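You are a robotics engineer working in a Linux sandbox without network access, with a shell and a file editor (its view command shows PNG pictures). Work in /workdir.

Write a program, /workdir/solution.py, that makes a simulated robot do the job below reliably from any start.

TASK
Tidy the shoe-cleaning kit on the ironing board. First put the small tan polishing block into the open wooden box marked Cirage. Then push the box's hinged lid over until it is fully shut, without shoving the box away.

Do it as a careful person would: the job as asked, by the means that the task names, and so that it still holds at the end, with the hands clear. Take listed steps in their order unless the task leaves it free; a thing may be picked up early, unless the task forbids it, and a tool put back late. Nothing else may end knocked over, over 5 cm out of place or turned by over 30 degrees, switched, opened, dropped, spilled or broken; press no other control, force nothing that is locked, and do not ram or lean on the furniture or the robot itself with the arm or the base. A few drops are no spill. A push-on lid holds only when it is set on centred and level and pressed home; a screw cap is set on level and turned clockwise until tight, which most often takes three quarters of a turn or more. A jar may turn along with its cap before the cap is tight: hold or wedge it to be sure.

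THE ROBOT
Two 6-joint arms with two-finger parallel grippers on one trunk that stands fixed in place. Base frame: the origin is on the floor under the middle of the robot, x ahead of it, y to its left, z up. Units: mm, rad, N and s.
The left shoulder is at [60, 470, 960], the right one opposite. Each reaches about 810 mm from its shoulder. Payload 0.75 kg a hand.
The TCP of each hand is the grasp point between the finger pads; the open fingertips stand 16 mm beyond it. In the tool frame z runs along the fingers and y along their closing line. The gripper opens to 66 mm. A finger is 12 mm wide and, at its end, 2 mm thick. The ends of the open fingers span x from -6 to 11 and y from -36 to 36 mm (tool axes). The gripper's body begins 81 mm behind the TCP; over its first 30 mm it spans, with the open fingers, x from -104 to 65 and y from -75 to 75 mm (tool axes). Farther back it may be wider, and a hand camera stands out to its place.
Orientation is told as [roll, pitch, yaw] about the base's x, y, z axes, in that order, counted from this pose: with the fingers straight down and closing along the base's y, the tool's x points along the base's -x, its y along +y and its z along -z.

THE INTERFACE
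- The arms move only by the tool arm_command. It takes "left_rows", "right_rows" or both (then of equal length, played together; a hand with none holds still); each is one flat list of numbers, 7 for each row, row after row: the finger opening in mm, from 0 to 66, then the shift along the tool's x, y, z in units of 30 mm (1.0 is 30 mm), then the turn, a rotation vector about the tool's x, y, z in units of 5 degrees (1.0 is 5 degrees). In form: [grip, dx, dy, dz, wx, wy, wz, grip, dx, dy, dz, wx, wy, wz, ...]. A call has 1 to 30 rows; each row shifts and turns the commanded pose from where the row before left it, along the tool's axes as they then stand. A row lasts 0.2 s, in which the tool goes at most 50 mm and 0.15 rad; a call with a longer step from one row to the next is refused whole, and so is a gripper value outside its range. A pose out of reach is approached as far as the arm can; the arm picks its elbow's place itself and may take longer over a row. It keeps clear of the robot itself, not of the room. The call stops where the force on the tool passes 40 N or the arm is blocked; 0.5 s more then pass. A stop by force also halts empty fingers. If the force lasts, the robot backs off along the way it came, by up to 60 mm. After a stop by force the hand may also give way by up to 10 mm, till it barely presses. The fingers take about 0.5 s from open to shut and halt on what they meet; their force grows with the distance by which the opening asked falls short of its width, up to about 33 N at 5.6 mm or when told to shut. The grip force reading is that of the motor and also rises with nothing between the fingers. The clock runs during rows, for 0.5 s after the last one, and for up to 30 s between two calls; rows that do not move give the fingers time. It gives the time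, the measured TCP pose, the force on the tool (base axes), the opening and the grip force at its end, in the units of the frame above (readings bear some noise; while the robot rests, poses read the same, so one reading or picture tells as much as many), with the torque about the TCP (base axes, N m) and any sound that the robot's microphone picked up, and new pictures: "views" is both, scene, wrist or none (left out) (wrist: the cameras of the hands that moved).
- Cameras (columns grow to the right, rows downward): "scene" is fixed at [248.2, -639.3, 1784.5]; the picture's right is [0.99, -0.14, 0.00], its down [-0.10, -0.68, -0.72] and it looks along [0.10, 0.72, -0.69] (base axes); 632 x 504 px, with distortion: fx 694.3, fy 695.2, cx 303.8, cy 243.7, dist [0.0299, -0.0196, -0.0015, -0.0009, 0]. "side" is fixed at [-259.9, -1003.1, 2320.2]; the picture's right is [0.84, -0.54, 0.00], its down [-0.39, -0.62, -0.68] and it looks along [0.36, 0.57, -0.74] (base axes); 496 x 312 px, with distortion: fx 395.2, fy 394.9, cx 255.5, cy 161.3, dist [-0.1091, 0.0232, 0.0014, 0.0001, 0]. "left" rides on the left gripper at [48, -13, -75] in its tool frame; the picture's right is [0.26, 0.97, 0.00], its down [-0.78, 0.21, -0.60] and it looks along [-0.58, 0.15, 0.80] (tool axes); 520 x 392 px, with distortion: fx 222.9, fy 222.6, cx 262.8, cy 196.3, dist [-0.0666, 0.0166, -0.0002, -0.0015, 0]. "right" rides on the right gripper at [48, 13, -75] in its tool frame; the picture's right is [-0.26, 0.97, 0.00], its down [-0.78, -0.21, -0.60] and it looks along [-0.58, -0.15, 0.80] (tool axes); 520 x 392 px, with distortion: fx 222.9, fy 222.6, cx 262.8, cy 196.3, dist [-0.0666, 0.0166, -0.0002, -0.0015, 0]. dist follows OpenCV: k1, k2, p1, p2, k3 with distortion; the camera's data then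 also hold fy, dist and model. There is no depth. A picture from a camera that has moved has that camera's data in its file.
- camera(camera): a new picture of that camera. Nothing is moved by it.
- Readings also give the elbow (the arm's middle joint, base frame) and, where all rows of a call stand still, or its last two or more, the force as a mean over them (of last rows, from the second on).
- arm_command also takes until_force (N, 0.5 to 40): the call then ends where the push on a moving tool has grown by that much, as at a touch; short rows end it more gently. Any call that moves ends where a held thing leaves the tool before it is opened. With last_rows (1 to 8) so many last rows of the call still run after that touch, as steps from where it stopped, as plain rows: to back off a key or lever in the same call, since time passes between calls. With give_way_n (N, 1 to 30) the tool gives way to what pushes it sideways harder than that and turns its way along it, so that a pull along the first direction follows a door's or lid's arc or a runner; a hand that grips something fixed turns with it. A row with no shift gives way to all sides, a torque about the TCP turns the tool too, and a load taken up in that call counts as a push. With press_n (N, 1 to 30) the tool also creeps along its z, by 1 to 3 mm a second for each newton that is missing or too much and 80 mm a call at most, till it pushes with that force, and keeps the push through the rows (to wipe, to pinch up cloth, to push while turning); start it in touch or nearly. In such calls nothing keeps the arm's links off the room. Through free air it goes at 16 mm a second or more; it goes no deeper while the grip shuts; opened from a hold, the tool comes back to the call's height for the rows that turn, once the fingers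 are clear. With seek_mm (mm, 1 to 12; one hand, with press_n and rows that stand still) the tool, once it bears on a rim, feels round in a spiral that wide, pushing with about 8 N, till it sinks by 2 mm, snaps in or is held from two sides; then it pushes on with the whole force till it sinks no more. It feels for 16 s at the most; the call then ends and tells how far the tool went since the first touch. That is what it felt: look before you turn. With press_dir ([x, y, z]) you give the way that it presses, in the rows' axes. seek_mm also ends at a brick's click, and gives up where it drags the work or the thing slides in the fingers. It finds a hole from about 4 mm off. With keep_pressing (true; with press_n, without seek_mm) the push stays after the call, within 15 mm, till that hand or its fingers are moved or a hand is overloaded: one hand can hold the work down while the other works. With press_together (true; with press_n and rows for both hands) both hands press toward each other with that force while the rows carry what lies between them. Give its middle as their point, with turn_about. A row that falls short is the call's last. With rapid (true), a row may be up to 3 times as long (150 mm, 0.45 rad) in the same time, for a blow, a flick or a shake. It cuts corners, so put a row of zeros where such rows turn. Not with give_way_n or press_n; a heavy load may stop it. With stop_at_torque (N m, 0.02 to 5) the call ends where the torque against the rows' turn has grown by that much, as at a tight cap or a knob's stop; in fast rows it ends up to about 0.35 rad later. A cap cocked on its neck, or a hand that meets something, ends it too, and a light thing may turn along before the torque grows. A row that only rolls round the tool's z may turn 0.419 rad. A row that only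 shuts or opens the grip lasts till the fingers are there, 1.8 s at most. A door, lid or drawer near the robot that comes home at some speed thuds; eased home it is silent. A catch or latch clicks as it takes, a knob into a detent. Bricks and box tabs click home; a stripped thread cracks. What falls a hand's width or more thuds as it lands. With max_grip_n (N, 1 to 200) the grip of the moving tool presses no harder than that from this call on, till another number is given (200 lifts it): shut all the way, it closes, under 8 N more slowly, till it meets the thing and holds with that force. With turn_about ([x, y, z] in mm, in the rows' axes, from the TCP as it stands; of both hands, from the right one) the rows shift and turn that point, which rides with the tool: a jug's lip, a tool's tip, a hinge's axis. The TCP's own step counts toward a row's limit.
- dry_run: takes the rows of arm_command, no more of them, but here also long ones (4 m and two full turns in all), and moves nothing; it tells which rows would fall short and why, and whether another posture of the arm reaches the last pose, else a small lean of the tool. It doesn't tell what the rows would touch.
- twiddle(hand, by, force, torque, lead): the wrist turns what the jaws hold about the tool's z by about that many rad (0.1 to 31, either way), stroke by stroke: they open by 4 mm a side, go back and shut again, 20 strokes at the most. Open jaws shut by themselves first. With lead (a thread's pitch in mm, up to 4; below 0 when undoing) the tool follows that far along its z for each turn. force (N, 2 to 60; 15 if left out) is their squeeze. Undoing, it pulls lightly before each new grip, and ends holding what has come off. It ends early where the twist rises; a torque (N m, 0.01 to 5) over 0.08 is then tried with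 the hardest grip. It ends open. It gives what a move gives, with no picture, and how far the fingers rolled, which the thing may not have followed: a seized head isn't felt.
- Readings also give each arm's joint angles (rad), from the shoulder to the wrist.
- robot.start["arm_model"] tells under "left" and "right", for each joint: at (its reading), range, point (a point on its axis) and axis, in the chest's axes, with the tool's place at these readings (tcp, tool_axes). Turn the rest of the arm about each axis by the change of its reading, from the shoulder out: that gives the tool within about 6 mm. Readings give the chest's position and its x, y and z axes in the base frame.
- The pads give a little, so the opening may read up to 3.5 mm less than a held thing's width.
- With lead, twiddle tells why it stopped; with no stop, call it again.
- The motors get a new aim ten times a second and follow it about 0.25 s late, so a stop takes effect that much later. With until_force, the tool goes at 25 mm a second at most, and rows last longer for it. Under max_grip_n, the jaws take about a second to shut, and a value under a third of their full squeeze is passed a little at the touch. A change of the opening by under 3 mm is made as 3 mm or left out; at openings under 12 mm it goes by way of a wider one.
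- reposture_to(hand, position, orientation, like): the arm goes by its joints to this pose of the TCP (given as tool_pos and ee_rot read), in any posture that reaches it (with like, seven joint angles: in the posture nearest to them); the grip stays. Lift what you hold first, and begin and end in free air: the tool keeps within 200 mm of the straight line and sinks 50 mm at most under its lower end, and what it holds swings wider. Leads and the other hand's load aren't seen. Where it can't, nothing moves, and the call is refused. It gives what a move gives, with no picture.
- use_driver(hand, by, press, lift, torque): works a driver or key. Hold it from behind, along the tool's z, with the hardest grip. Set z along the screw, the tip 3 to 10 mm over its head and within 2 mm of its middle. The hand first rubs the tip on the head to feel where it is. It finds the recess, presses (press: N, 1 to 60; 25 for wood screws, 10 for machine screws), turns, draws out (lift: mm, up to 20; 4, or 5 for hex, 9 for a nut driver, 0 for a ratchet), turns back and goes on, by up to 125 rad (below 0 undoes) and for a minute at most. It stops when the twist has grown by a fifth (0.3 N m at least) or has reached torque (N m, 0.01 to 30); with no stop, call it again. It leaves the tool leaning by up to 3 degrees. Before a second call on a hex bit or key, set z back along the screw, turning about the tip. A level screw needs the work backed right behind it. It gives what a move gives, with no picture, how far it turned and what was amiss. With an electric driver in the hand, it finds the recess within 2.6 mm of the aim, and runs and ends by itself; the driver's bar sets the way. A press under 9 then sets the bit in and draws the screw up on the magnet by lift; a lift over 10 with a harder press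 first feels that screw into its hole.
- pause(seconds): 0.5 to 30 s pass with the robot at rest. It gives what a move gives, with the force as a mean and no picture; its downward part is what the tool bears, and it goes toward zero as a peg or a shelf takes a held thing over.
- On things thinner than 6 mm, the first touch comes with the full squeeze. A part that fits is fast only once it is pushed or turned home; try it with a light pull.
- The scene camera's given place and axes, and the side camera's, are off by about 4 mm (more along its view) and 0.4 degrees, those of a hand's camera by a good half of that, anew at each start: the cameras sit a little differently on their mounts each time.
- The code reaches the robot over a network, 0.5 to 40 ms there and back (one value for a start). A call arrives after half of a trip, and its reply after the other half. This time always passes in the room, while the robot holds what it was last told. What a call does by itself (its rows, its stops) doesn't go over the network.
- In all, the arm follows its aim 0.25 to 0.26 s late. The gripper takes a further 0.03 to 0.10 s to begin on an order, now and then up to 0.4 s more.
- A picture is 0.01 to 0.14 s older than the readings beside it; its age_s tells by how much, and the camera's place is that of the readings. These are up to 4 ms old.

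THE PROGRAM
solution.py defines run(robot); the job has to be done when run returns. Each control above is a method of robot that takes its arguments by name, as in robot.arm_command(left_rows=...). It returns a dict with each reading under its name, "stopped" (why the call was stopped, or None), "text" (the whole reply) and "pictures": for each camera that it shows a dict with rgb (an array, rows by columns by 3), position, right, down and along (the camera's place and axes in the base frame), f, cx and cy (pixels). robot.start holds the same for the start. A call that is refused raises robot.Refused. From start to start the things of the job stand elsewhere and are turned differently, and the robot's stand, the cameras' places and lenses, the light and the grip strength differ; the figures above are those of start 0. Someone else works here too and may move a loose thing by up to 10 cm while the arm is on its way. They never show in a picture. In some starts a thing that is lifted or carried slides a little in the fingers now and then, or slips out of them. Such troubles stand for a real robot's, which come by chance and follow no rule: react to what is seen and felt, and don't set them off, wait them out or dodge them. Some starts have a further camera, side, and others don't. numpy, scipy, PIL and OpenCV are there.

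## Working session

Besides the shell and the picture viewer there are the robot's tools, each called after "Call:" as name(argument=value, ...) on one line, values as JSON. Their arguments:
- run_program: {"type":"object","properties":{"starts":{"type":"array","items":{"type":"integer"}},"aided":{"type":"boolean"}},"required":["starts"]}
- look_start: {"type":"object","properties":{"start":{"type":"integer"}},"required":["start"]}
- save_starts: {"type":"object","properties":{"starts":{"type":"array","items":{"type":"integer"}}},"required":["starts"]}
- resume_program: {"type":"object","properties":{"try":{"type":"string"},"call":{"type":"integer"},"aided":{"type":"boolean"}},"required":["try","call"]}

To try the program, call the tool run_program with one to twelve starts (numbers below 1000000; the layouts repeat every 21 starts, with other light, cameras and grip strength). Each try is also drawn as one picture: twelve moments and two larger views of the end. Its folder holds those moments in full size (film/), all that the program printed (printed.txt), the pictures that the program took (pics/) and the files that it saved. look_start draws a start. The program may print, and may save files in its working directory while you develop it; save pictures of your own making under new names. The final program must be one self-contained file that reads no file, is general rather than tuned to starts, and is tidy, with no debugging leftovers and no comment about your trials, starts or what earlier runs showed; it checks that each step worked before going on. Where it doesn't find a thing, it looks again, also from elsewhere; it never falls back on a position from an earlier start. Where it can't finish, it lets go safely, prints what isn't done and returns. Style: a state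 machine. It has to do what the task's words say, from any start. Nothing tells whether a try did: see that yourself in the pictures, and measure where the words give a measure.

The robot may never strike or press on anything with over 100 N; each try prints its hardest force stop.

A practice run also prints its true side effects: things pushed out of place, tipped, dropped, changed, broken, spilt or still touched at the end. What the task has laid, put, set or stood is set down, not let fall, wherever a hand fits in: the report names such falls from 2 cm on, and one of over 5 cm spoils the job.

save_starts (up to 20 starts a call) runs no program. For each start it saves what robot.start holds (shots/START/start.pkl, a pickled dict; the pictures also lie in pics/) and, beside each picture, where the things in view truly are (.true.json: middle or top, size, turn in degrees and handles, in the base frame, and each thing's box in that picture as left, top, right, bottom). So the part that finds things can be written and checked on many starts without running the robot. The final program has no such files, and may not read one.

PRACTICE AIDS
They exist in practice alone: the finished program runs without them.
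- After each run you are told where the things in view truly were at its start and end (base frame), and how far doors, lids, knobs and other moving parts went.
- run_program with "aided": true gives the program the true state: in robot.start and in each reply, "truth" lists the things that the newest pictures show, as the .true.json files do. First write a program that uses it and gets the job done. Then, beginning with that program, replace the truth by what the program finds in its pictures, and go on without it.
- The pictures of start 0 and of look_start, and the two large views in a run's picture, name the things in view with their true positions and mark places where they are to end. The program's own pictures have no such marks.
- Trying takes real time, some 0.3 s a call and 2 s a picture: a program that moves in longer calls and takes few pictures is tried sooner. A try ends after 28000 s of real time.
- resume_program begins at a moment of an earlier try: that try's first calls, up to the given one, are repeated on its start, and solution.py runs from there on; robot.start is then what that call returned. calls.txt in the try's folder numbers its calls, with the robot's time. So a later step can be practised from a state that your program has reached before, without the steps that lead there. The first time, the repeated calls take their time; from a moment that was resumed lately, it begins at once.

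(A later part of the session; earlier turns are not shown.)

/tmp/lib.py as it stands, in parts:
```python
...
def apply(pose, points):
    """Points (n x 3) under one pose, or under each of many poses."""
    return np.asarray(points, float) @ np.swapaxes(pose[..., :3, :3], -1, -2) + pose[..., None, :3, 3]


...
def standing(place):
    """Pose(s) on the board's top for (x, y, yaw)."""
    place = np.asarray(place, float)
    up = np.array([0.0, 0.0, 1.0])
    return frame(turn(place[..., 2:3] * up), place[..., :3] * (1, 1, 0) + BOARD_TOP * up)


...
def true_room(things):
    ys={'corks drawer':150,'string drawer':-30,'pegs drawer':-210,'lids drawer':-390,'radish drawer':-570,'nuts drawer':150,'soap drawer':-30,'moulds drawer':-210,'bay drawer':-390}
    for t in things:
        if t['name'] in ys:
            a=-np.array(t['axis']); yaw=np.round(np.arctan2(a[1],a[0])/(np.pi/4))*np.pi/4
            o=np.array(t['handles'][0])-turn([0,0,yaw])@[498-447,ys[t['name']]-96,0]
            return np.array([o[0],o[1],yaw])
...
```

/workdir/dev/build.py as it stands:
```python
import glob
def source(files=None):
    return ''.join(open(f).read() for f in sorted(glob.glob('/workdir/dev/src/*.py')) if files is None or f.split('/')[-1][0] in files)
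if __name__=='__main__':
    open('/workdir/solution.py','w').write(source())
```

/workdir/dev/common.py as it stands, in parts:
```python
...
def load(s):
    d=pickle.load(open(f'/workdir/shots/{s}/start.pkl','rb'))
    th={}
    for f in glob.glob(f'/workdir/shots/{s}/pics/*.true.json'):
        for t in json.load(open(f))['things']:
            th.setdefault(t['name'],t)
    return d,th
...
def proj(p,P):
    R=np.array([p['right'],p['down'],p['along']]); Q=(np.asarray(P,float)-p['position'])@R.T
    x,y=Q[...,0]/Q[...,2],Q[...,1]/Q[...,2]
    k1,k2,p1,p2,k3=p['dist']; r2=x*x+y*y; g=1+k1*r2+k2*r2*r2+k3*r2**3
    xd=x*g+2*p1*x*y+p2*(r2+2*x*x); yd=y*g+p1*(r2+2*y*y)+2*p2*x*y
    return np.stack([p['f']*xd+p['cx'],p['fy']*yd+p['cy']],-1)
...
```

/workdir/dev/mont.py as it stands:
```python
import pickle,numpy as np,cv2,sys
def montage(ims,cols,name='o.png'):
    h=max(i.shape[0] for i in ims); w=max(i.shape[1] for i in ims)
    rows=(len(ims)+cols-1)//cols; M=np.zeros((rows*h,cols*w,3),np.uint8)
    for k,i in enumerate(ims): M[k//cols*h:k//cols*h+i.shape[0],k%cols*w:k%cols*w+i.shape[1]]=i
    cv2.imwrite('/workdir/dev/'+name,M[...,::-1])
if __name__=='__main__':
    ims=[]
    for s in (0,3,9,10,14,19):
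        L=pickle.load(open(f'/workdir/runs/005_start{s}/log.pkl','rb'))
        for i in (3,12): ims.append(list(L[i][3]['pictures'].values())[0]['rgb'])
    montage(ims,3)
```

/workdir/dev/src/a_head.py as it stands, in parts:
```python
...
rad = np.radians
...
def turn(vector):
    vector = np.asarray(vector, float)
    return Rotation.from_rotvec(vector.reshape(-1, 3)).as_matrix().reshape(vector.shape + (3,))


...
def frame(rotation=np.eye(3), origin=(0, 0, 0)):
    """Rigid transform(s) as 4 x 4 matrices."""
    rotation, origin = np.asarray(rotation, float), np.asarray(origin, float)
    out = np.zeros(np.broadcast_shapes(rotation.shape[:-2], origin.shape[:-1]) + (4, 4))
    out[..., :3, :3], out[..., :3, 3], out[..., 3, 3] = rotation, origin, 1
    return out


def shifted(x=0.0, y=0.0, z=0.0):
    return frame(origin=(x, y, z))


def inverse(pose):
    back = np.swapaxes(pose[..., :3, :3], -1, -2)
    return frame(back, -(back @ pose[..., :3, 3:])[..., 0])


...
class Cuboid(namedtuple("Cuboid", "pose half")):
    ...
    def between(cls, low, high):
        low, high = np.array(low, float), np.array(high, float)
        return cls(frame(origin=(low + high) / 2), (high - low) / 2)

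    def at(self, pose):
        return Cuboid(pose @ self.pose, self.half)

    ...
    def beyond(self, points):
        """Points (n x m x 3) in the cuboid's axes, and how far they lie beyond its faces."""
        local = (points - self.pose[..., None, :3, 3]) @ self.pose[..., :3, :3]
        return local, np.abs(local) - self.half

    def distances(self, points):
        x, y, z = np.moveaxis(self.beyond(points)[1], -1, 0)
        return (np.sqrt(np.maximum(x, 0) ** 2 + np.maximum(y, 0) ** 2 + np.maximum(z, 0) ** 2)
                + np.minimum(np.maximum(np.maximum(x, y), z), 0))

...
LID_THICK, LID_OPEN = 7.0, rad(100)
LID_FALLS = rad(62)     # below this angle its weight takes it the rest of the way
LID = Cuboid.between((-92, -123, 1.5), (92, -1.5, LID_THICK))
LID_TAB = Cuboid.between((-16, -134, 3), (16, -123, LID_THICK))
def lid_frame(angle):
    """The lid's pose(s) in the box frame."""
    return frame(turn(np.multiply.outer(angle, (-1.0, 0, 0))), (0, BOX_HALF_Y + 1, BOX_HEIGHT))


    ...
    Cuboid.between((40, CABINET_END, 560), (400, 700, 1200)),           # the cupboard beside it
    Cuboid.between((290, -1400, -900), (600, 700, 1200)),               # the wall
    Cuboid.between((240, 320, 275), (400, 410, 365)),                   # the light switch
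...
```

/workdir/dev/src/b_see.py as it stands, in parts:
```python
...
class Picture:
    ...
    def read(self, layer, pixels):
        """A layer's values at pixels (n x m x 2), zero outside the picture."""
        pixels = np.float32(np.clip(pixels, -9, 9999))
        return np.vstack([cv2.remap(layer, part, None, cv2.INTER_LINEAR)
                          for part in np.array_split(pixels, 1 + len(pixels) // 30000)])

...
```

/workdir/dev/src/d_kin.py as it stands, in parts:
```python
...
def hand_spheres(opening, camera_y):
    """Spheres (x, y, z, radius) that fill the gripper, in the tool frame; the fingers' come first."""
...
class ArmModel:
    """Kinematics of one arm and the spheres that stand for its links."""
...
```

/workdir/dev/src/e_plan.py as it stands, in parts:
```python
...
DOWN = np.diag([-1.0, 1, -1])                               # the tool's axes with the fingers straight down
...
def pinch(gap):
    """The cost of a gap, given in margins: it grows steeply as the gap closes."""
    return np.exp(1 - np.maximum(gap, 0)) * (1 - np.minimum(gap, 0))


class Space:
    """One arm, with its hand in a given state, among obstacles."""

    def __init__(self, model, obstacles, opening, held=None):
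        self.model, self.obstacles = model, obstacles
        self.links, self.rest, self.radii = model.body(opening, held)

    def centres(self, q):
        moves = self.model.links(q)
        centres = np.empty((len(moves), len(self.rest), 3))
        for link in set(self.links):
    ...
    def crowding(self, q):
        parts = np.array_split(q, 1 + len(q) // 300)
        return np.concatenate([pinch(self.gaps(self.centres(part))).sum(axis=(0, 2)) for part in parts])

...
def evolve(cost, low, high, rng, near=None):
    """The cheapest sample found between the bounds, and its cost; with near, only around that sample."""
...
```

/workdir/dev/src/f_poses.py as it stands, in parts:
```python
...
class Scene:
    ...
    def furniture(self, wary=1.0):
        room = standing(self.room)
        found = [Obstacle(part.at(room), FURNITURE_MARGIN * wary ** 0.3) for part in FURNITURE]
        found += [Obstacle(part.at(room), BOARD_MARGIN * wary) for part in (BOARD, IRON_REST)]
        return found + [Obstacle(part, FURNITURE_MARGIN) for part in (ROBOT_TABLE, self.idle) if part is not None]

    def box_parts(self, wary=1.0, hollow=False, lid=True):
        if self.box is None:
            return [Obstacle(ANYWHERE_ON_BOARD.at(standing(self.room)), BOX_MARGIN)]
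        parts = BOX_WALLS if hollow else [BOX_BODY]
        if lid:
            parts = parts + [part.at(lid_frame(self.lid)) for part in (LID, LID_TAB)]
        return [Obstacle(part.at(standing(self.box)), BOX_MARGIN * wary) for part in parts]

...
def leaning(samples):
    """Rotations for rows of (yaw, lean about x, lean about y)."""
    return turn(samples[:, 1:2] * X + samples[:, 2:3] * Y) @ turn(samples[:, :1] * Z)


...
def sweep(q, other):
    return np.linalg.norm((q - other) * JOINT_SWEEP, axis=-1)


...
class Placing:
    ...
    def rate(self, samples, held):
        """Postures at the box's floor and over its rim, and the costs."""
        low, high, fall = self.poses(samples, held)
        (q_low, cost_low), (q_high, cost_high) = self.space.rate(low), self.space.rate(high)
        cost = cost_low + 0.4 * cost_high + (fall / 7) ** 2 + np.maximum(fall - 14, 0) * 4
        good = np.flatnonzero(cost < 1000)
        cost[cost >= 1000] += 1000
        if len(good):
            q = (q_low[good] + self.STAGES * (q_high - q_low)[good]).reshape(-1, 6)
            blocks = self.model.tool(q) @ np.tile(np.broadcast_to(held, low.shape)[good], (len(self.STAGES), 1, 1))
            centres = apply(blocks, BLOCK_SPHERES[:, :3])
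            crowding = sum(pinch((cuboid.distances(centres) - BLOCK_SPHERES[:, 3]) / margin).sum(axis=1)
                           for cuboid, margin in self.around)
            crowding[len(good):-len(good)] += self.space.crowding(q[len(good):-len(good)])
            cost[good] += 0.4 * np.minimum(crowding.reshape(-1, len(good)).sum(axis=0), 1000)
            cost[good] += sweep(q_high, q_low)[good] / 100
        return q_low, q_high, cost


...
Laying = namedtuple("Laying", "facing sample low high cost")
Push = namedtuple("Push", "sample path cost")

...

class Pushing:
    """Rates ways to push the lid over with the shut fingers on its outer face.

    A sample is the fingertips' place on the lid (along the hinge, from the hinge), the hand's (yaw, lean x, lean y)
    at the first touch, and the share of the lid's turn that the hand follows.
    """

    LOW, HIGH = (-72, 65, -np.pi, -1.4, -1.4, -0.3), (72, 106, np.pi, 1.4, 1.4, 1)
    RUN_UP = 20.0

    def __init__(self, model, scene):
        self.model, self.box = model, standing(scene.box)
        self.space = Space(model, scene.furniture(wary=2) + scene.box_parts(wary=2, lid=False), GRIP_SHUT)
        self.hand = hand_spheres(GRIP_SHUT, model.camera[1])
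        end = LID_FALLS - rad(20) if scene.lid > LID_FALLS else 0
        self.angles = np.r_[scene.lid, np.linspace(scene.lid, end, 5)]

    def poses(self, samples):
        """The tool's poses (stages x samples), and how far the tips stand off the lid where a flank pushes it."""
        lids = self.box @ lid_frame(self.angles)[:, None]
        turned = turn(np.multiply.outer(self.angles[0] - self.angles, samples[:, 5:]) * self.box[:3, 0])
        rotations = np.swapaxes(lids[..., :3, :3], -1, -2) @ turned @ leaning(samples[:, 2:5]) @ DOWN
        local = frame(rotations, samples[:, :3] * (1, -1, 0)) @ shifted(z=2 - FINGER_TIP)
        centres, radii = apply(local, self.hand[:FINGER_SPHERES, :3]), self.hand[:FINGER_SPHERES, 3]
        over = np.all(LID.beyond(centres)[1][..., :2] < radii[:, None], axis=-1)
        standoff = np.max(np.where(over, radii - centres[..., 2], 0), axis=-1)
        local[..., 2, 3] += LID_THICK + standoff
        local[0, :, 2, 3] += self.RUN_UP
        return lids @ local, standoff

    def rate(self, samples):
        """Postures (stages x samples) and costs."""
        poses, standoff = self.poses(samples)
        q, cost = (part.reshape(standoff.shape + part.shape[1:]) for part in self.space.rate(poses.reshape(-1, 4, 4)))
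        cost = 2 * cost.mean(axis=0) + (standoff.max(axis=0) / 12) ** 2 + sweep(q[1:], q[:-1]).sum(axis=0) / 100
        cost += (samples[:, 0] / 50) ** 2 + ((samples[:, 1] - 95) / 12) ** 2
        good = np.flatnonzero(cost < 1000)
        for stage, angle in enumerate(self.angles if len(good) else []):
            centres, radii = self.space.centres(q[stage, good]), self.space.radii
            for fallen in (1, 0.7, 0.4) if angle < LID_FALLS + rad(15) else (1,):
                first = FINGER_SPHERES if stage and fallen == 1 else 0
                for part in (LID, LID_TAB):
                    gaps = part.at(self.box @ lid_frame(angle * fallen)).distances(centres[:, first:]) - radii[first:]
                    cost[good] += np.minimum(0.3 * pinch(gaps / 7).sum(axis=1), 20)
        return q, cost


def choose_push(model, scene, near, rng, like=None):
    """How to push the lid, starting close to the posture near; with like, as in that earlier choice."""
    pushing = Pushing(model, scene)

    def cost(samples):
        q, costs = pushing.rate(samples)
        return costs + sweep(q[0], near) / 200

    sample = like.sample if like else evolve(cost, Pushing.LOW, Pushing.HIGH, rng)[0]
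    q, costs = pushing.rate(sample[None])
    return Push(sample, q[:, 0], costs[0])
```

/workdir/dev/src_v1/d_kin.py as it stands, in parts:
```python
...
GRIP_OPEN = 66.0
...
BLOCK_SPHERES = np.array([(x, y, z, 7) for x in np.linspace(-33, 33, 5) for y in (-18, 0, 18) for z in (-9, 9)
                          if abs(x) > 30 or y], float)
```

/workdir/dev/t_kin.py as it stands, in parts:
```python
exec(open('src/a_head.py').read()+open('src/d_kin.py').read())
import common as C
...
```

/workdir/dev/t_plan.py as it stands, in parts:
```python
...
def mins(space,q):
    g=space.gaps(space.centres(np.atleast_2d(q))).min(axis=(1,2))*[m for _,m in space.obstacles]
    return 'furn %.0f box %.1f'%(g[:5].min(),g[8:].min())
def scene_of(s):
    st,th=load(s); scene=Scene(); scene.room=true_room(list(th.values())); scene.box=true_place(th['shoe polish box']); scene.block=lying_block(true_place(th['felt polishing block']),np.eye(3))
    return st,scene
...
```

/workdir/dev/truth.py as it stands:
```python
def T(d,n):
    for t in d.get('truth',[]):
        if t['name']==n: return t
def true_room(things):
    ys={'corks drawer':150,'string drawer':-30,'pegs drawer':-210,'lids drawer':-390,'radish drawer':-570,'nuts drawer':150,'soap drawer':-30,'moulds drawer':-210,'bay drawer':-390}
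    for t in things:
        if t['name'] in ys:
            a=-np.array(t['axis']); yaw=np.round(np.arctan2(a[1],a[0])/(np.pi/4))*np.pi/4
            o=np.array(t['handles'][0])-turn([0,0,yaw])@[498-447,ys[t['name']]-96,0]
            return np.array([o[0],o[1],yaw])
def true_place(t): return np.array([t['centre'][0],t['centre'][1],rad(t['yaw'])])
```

View /workdir/dev/o.png

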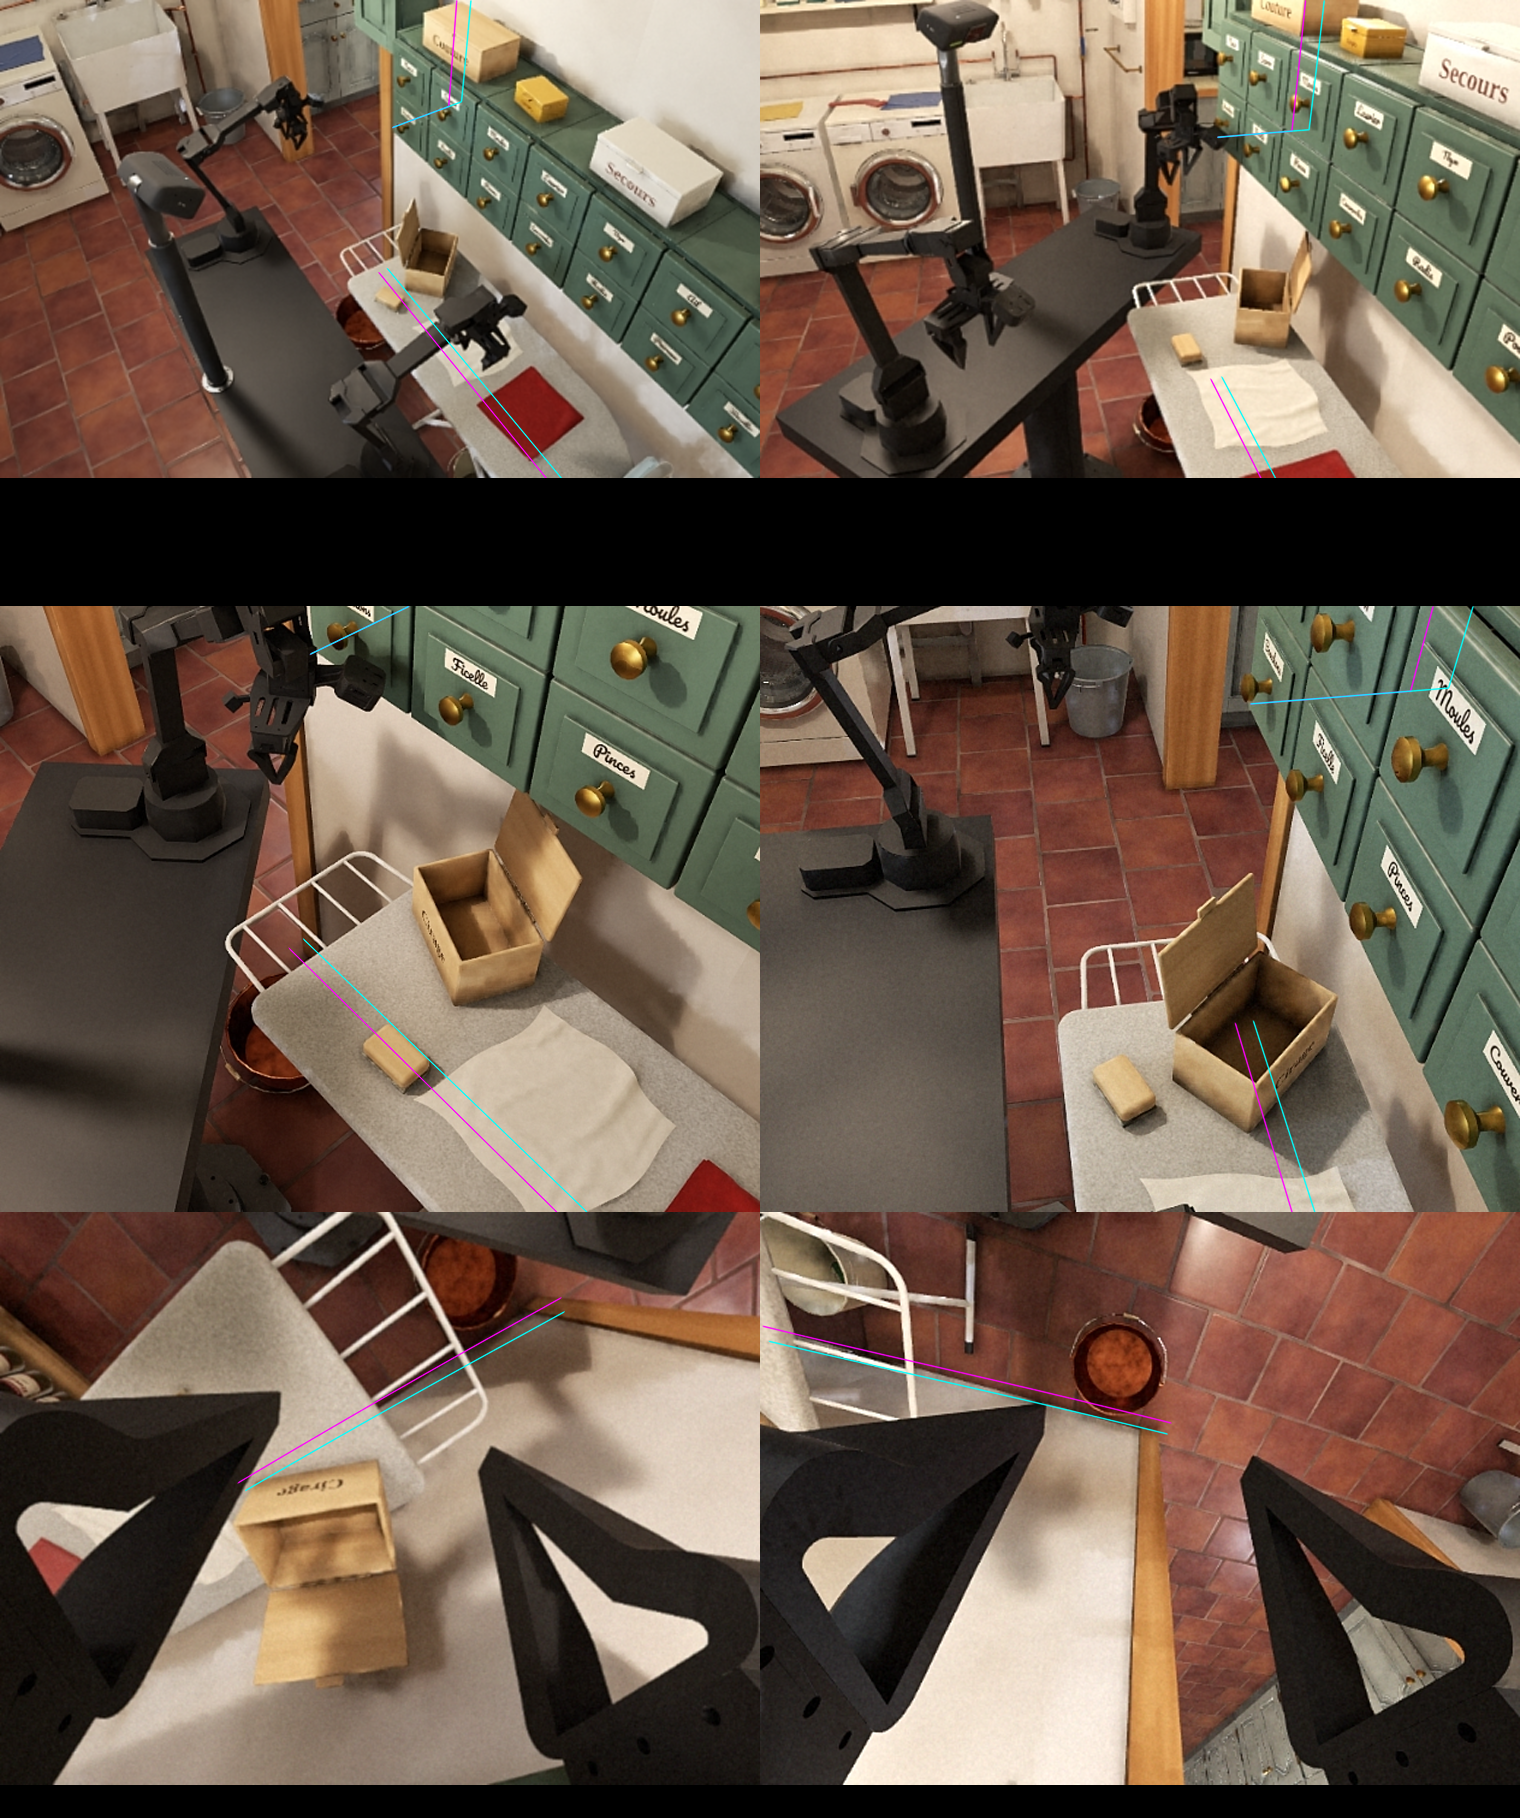

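```bash
cd /workdir/dev; cat > t_wall2.py <<'E'
exec(open('lib.py').read())
from common import proj
# rectify each fixed picture onto candidate wall planes; the true plane makes the frame's edge agree between cameras
ys=np.arange(200,900,2.); 
res={}
for x in (230,260,290,320,350):
    out=[]
    for s in range(40):
        st,th=load(s); r=true_room(list(th.values())); room=standing(r)
        for c in ('scene','side'):
            p=st['pictures'][c]; prof=[]
            for z in np.arange(-700,300,20.):
                P=apply(room,np.c_[np.full(len(ys),x),ys,np.full(len(ys),z)]); uv=proj(p,P).astype(np.float32)
                v=cv2.remap(p['rgb'].astype(np.float32),uv[None],None,cv2.INTER_LINEAR)[0]+5
                o=np.log(v[:,0]/v[:,2]); g=np.log(v[:,1]/v[:,2])
                prof.append(np.gradient(g)*(v.min(1)>6))
            k=np.mean(prof,0); i=k.argmax()
            if k[i]>0.012: out.append((c,round(np.degrees(r[2])),ys[i]))
    print(x,{key:(np.median([o[2] for o in out if o[:2]==key]),len([o for o in out if o[:2]==key])) for key in sorted(set(o[:2] for o in out))})
print(th['pegs drawer'] if 'pegs drawer' in th else th.keys())
E
python t_wall2.py
```

```text
230 {('scene', 0): (np.float64(394.0), 13), ('scene', 45): (np.float64(359.0), 18), ('side', 0): (np.float64(420.0), 16), ('side', 45): (np.float64(420.0), 17)}
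260 {('scene', 0): (np.float64(431.0), 14), ('scene', 45): (np.float64(424.0), 18), ('side', 0): (np.float64(448.0), 15), ('side', 45): (np.float64(450.0), 17)}
290 {('scene', 0): (np.float64(465.0), 14), ('scene', 45): (np.float64(471.0), 18), ('side', 0): (np.float64(478.0), 15), ('side', 45): (np.float64(480.0), 17)}
320 {('scene', 0): (np.float64(506.0), 16), ('scene', 45): (np.float64(515.0), 18), ('side', 0): (np.float64(500.0), 16), ('side', 45): (np.float64(514.0), 17)}
350 {('scene', 0): (np.float64(552.0), 14), ('scene', 45): (np.float64(569.0), 18), ('side', 0): (np.float64(515.0), 16), ('side', 45): (np.float64(544.0), 17)}
{'name': 'pegs drawer', 'centre': [635.0, 126.0, 1316.0], 'handles': [[571.0, 62.0, 1322.0]], 'moves': 'slides', 'axis': [-0.71, -0.71, 0.0], 'now': 0.0, 'shut_open': [0.0, 133.0], 'box': [302, 73, 347, 116]}
```

```bash
cd /workdir/dev; python - <<'E'
p='src/a_head.py'; s=open(p).read()
s=s.replace("Cuboid.between((290, -1400, -900), (600, 700, 1200)),  ","Cuboid.between((300, -1400, -900), (600, 700, 1200)),  ")
open(p,'w').write(s)
p='src/e_plan.py'; s=open(p).read()
s=s.replace('''        parts = np.array_split(q, 1 + len(q) // 300)
        return np.concatenate([pinch(self.gaps(self.centres(part))).sum(axis=(0, 2)) for part in parts])''','''        gaps = (self.gaps(self.centres(part)) for part in np.array_split(q, 1 + len(q) // 300))
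        return np.concatenate([crowding_of(np.moveaxis(gap, 1, 0).reshape(gap.shape[1], -1)) for gap in gaps])''')
s=s.replace('''

class Space:''','''

def crowding_of(gaps):
    """The cost of each row of gaps, with a high price on the least one once it is under half a margin."""
    return pinch(gaps).sum(axis=1) + 100 * np.maximum(0.5 - gaps.min(axis=1), 0)


class Space:''')
open(p,'w').write(s)
p='src/f_poses.py'; s=open(p).read()
s=s.replace('''            crowding = sum(pinch((cuboid.distances(centres) - BLOCK_SPHERES[:, 3]) / margin).sum(axis=1)
                           for cuboid, margin in self.around)''','''            crowding = crowding_of(np.hstack([(cuboid.distances(centres) - BLOCK_SPHERES[:, 3]) / margin
                                              for cuboid, margin in self.around]))''')
a=s.index('class Pushing:'); b=s.index('def choose_push')
s=s[:a]+'''class Pushing:
    """Rates ways to push the lid over with one finger of the open hand on its outer face.

    A sample is the fingertip's place on the lid (along the hinge, from the hinge), the hand's (yaw, lean x, lean y)
    at the first touch, the share of the lid's turn that the hand follows, and by its sign the finger.
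    """

    LOW, HIGH = (-78, 65, -np.pi, -1.6, -1.6, -0.3, -1), (78, 108, np.pi, 1.6, 1.6, 1, 1)
    RUN_UP, DRAW_BACK = 16.0, 45.0

    def __init__(self, model, scene):
        self.box = standing(scene.box)
        self.space = Space(model, scene.furniture(wary=2) + scene.box_parts(wary=2, lid=False), GRIP_OPEN)
        self.fingers = hand_spheres(GRIP_OPEN, model.camera[1])[:FINGER_SPHERES]
        end = LID_FALLS - rad(17) if scene.lid > LID_FALLS else 0
        self.angles = np.r_[scene.lid, np.linspace(scene.lid, end, 5), end]

    def poses(self, samples, pushers):
        """The tool's poses (stages x samples), and how far the tip stands off the lid where a flank pushes it."""
        lids = self.box @ lid_frame(self.angles)[:, None]
        turned = turn(np.multiply.outer(self.angles[0] - self.angles, samples[:, 5:6]) * self.box[:3, 0])
        rotations = np.swapaxes(lids[..., :3, :3], -1, -2) @ turned @ leaning(samples[:, 2:5]) @ DOWN
        local = frame(rotations, samples[:, :3] * (1, -1, 0)) @ frame(origin=-self.fingers[pushers.argmax(axis=1), :3])
        centres, radii = apply(local, self.fingers[:, :3]), self.fingers[:, 3]
        over = pushers & np.all(LID.beyond(centres)[1][..., :2] < radii[:, None], axis=-1)
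        standoff = np.max(np.where(over, radii - centres[..., 2], 0), axis=-1)
        local[..., 2, 3] += LID_THICK + standoff
        local[0, :, 2, 3] += self.RUN_UP
        local[-1] = local[-1] @ shifted(z=-self.DRAW_BACK)
        return lids @ local, standoff

    def rate(self, samples):
        """Postures (stages x samples) and costs."""
        pushers = np.outer(samples[:, 6], self.fingers[:, 1]) >= 0
        poses, standoff = self.poses(samples, pushers)
        q, cost = (part.reshape(standoff.shape + part.shape[1:]) for part in self.space.rate(poses.reshape(-1, 4, 4)))
        cost = cost.max(axis=0) + cost.mean(axis=0) + sweep(q[1:], q[:-1]).sum(axis=0) / 100
        cost += (standoff.max(axis=0) / 10) ** 2 + 3 * (samples[:, 0] / 70) ** 4 + ((samples[:, 1] - 93) / 12) ** 2
        good = np.flatnonzero(cost < 1000)
        cost[cost >= 1000] += 1000
        for stage, angle in enumerate(self.angles if len(good) else []):
            centres = self.space.centres(q[stage, good])
            gaps = self._lid_gaps(centres, angle)
            if stage:
                gaps[:, :FINGER_SPHERES] += 99 * pushers[good]
            cost[good] += 0.3 * crowding_of(gaps)
            for fallen in (0.7, 0.4) if angle < LID_FALLS + rad(10) else ():
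                gaps = self._lid_gaps(centres, angle * fallen)
                cost[good] += 0.1 * crowding_of(gaps[:, FINGER_SPHERES:]) + 0.3 * (gaps.min(axis=1) < 1)
        return q, cost

    def _lid_gaps(self, centres, angle):
        lid = self.box @ lid_frame(angle)
        return (np.minimum(LID.at(lid).distances(centres), LID_TAB.at(lid).distances(centres)) - self.space.radii) / 6


'''+s[b:]
s=s.replace('''Push = namedtuple("Push", "sample path cost")''','''Push = namedtuple("Push", "sample path cost")''')
s=s.replace('''    sample = like.sample if like else evolve(cost, Pushing.LOW, Pushing.HIGH, rng)[0]
''','''    sample = like.sample if like else min((evolve(cost, Pushing.LOW, Pushing.HIGH, rng) for _ in range(3)),
                                          key=lambda found: found[1])[0]
''')
open(p,'w').write(s)
E
cat > t_push.py <<'E'
exec(open('t_plan.py').read().split("if __name__")[0])
for s in eval(sys.argv[1]):
    st,scene=scene_of(s); scene.block=None
    loc=inverse(standing(scene.room))@standing(scene.box)
    print(s,'box in room',loc[:2,3].round(),np.degrees(np.arctan2(loc[1,0],loc[0,0])).round())
    for side in ('left','right'):
        m=ArmModel(st,side)
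        if np.linalg.norm(scene.box[:2]-m.shoulder[:2])>780: continue
        t=time.time(); P=choose_push(m,scene,m.rest,rng); pu=Pushing(m,scene)
        po,so=pu.poses(P.sample[None],np.outer(P.sample[None,6],pu.fingers[:,1])>=0)
        print('   ',side,'d %.0f'%np.linalg.norm(scene.box[:2]-m.shoulder[:2]),round(P.cost),P.sample,'so %.0f'%so.max(),'dir',(inverse(pu.box@lid_frame(scene.lid))@po[1,0])[:3,2],mins(pu.space,P.path),'t %.1f'%(time.time()-t))
E
export OMP_NUM_THREADS=1; (python t_push.py 'range(0,11)' > a.txt 2>&1 &  python t_push.py 'range(11,21)' > b.txt 2>&1; wait); cat a.txt b.txt
```

```text
0 box in room [  54. -123.] 41.0
    left d 664 3 [-16.84  93.32   1.79  -1.08   0.03  -0.28  -0.75] so 5 dir [-0.6   0.58 -0.56] furn 102 box 61.5 t 2.6
    right d 625 3 [-34.44  94.06  -2.78   0.35  -0.61  -0.3   -0.56] so 4 dir [0.63 0.77 0.01] furn 89 box 69.0 t 2.5
1 box in room [  76. -107.] -56.0
    left d 461 5 [-43.07  93.15  -3.07  -0.09  -1.24  -0.29  -0.31] so 7 dir [0.94 0.29 0.17] furn 74 box 65.5 t 2.7
2 box in room [ 105. -134.] 148.0
    right d 524 3 [35.31 92.9   2.87 -0.18 -0.71 -0.3   0.54] so 5 dir [-0.64  0.77 -0.07] furn 70 box 68.5 t 2.9
3 box in room [  69. -116.] -33.0
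    left d 758 4 [-54.85  92.26   1.31  -1.31   0.13  -0.04  -0.15] so 5 dir [ 0.44  0.4  -0.8 ] furn 88 box 61.0 t 2.4
    right d 505 5 [-43.07  91.86  -0.4   -0.58  -1.15  -0.3    0.37] so 7 dir [0.95 0.26 0.15] furn 72 box 63.2 t 2.6
4 box in room [  36. -122.] -49.0
    left d 652 4 [-44.3   94.62   1.81  -1.13  -0.31  -0.2   -1.  ] so 5 dir [ 0.83  0.45 -0.32] furn 82 box 66.1 t 2.6
    right d 613 14 [72.79 91.3  -1.57  1.47 -0.06 -0.12  0.89] so 15 dir [-0.72 -0.02  0.69] furn 89 box 36.9 t 2.5
5 box in room [  80. -103.] 99.0
    left d 753 4 [37.26 93.51 -1.7  -0.62 -1.26 -0.1  -0.38] so 5 dir [-0.57  0.31 -0.77] furn 95 box 46.0 t 2.6
    right d 522 3 [15.78 92.52 -0.36 -0.51 -0.79 -0.3   0.3 ] so 5 dir [-0.54  0.68 -0.49] furn 79 box 62.7 t 3.0
6 box in room [ 45. -96.] 103.0
    left d 455 3 [23.26 92.29 -0.4   0.36 -0.7  -0.3  -0.17] so 4 dir [-0.36  0.8  -0.47] furn 82 box 69.0 t 3.0
7 box in room [ 97. -89.] -175.0
    left d 751 17692 [78.   65.    2.14 -1.16 -1.08 -0.16  0.1 ] so 19 dir [-0.62 -0.15  0.77] furn 140 box -0.5 t 1.5
    right d 544 3 [-2.51 91.94 -1.74  1.38 -0.46  0.02 -0.25] so 5 dir [-0.4   0.27 -0.88] furn 85 box 54.3 t 3.2
8 box in room [  47. -106.] 25.0
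    left d 724 4 [-22.03  91.54   1.67  -1.09   0.1   -0.3   -0.53] so 5 dir [-0.44  0.59 -0.68] furn 101 box 60.5 t 2.8
    right d 564 3 [-31.9   93.25  -2.93   0.21  -0.59  -0.3   -0.9 ] so 5 dir [0.58 0.81 0.08] furn 89 box 68.7 t 2.8
9 box in room [ 24. -78.] 91.0
    left d 432 3 [20.57 91.77 -0.53  0.39 -0.51 -0.3  -0.66] so 3 dir [-0.09  0.89 -0.44] furn 82 box 68.5 t 3.0
10 box in room [ 115. -143.] -114.0
    left d 555 19 [-70.13  85.76   2.51  -0.93  -1.02  -0.27  -0.2 ] so 11 dir [0.88 0.11 0.47] furn 20 box 64.7 t 2.6
11 box in room [ 46. -77.] -135.0
    left d 437 8 [ 21.66 101.32  -1.5    0.55  -0.46  -0.21   0.76] so 15 dir [-0.5   0.67  0.55] furn 66 box 56.6 t 2.7
12 box in room [ 114. -129.] -65.0
    left d 492 6 [-49.45  94.4    2.3   -1.04  -0.82  -0.14  -0.93] so 5 dir [ 0.82  0.33 -0.46] furn 54 box 58.9 t 2.5
13 box in room [ 32. -82.] 6.0
    left d 619 3 [-24.58  92.76   1.41  -1.2    0.43  -0.13  -0.82] so 5 dir [-0.41  0.43 -0.8 ] furn 79 box 58.0 t 2.6
    right d 640 5 [-44.82  92.06  -2.84   0.24  -1.2   -0.3   -1.  ] so 6 dir [0.94 0.32 0.14] furn 159 box 64.7 t 2.4
14 box in room [  45. -108.] -88.0
    left d 647 5 [-43.26  90.57   1.56  -1.36  -0.12  -0.28  -0.18] so 6 dir [0.98 0.2  0.08] furn 86 box 58.8 t 2.4
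    right d 629 5 [44.21 91.29 -1.59  1.34 -0.07 -0.3   0.01] so 7 dir [-0.97  0.2   0.13] furn 78 box 61.0 t 2.4
15 box in room [  96. -137.] 116.0
    left d 509 3 [26.14 92.14 -0.4   0.56 -0.94 -0.3  -0.7 ] so 5 dir [-0.57  0.57 -0.59] furn 80 box 59.3 t 2.8
16 box in room [  27. -148.] 60.0
    left d 551 2 [-26.06  93.55  -1.51   0.25  -0.81  -0.22  -0.99] so 3 dir [ 0.03  0.78 -0.62] furn 106 box 69.9 t 2.9
    right d 774 5 [-52.95  89.99   0.23   0.36  -0.96  -0.29   0.25] so 5 dir [ 0.08  0.66 -0.75] furn 170 box 53.3 t 2.5
17 box in room [  46. -114.] -60.0
    left d 702 4 [-44.47  94.5    1.8   -1.39  -0.09   0.04  -1.  ] so 5 dir [ 0.88  0.25 -0.4 ] furn 84 box 60.4 t 2.6
    right d 520 7 [46.14 90.83 -1.2   1.35  0.41 -0.3   0.99] so 12 dir [-0.96  0.12  0.25] furn 59 box 61.9 t 2.8
18 box in room [  89. -100.] 157.0
    left d 458 4 [40.28 93.73 -2.57  0.35 -0.77 -0.3   0.9 ] so 5 dir [-0.75  0.66  0.09] furn 82 box 69.0 t 3.1
19 box in room [ 77. -88.] -28.0
    left d 698 3 [-30.53  91.7    1.48  -1.4   -0.19  -0.01   0.57] so 5 dir [ 0.58  0.29 -0.76] furn 80 box 54.3 t 2.9
    right d 561 6 [-60.12  90.82  -0.15  -0.26  -1.31  -0.29   0.29] so 10 dir [0.93 0.18 0.31] furn 98 box 66.7 t 2.8
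20 box in room [  28. -113.] 117.0
    left d 640 3 [32.46 93.17 -0.94 -0.41 -0.6  -0.3  -0.67] so 5 dir [-0.58  0.79 -0.18] furn 90 box 69.2 t 2.7
    right d 614 3 [-21.81  92.04   0.05  -0.16  -0.85  -0.28   0.95] so 5 dir [-0.46  0.75 -0.48] furn 99 box 67.0 t 2.8
```

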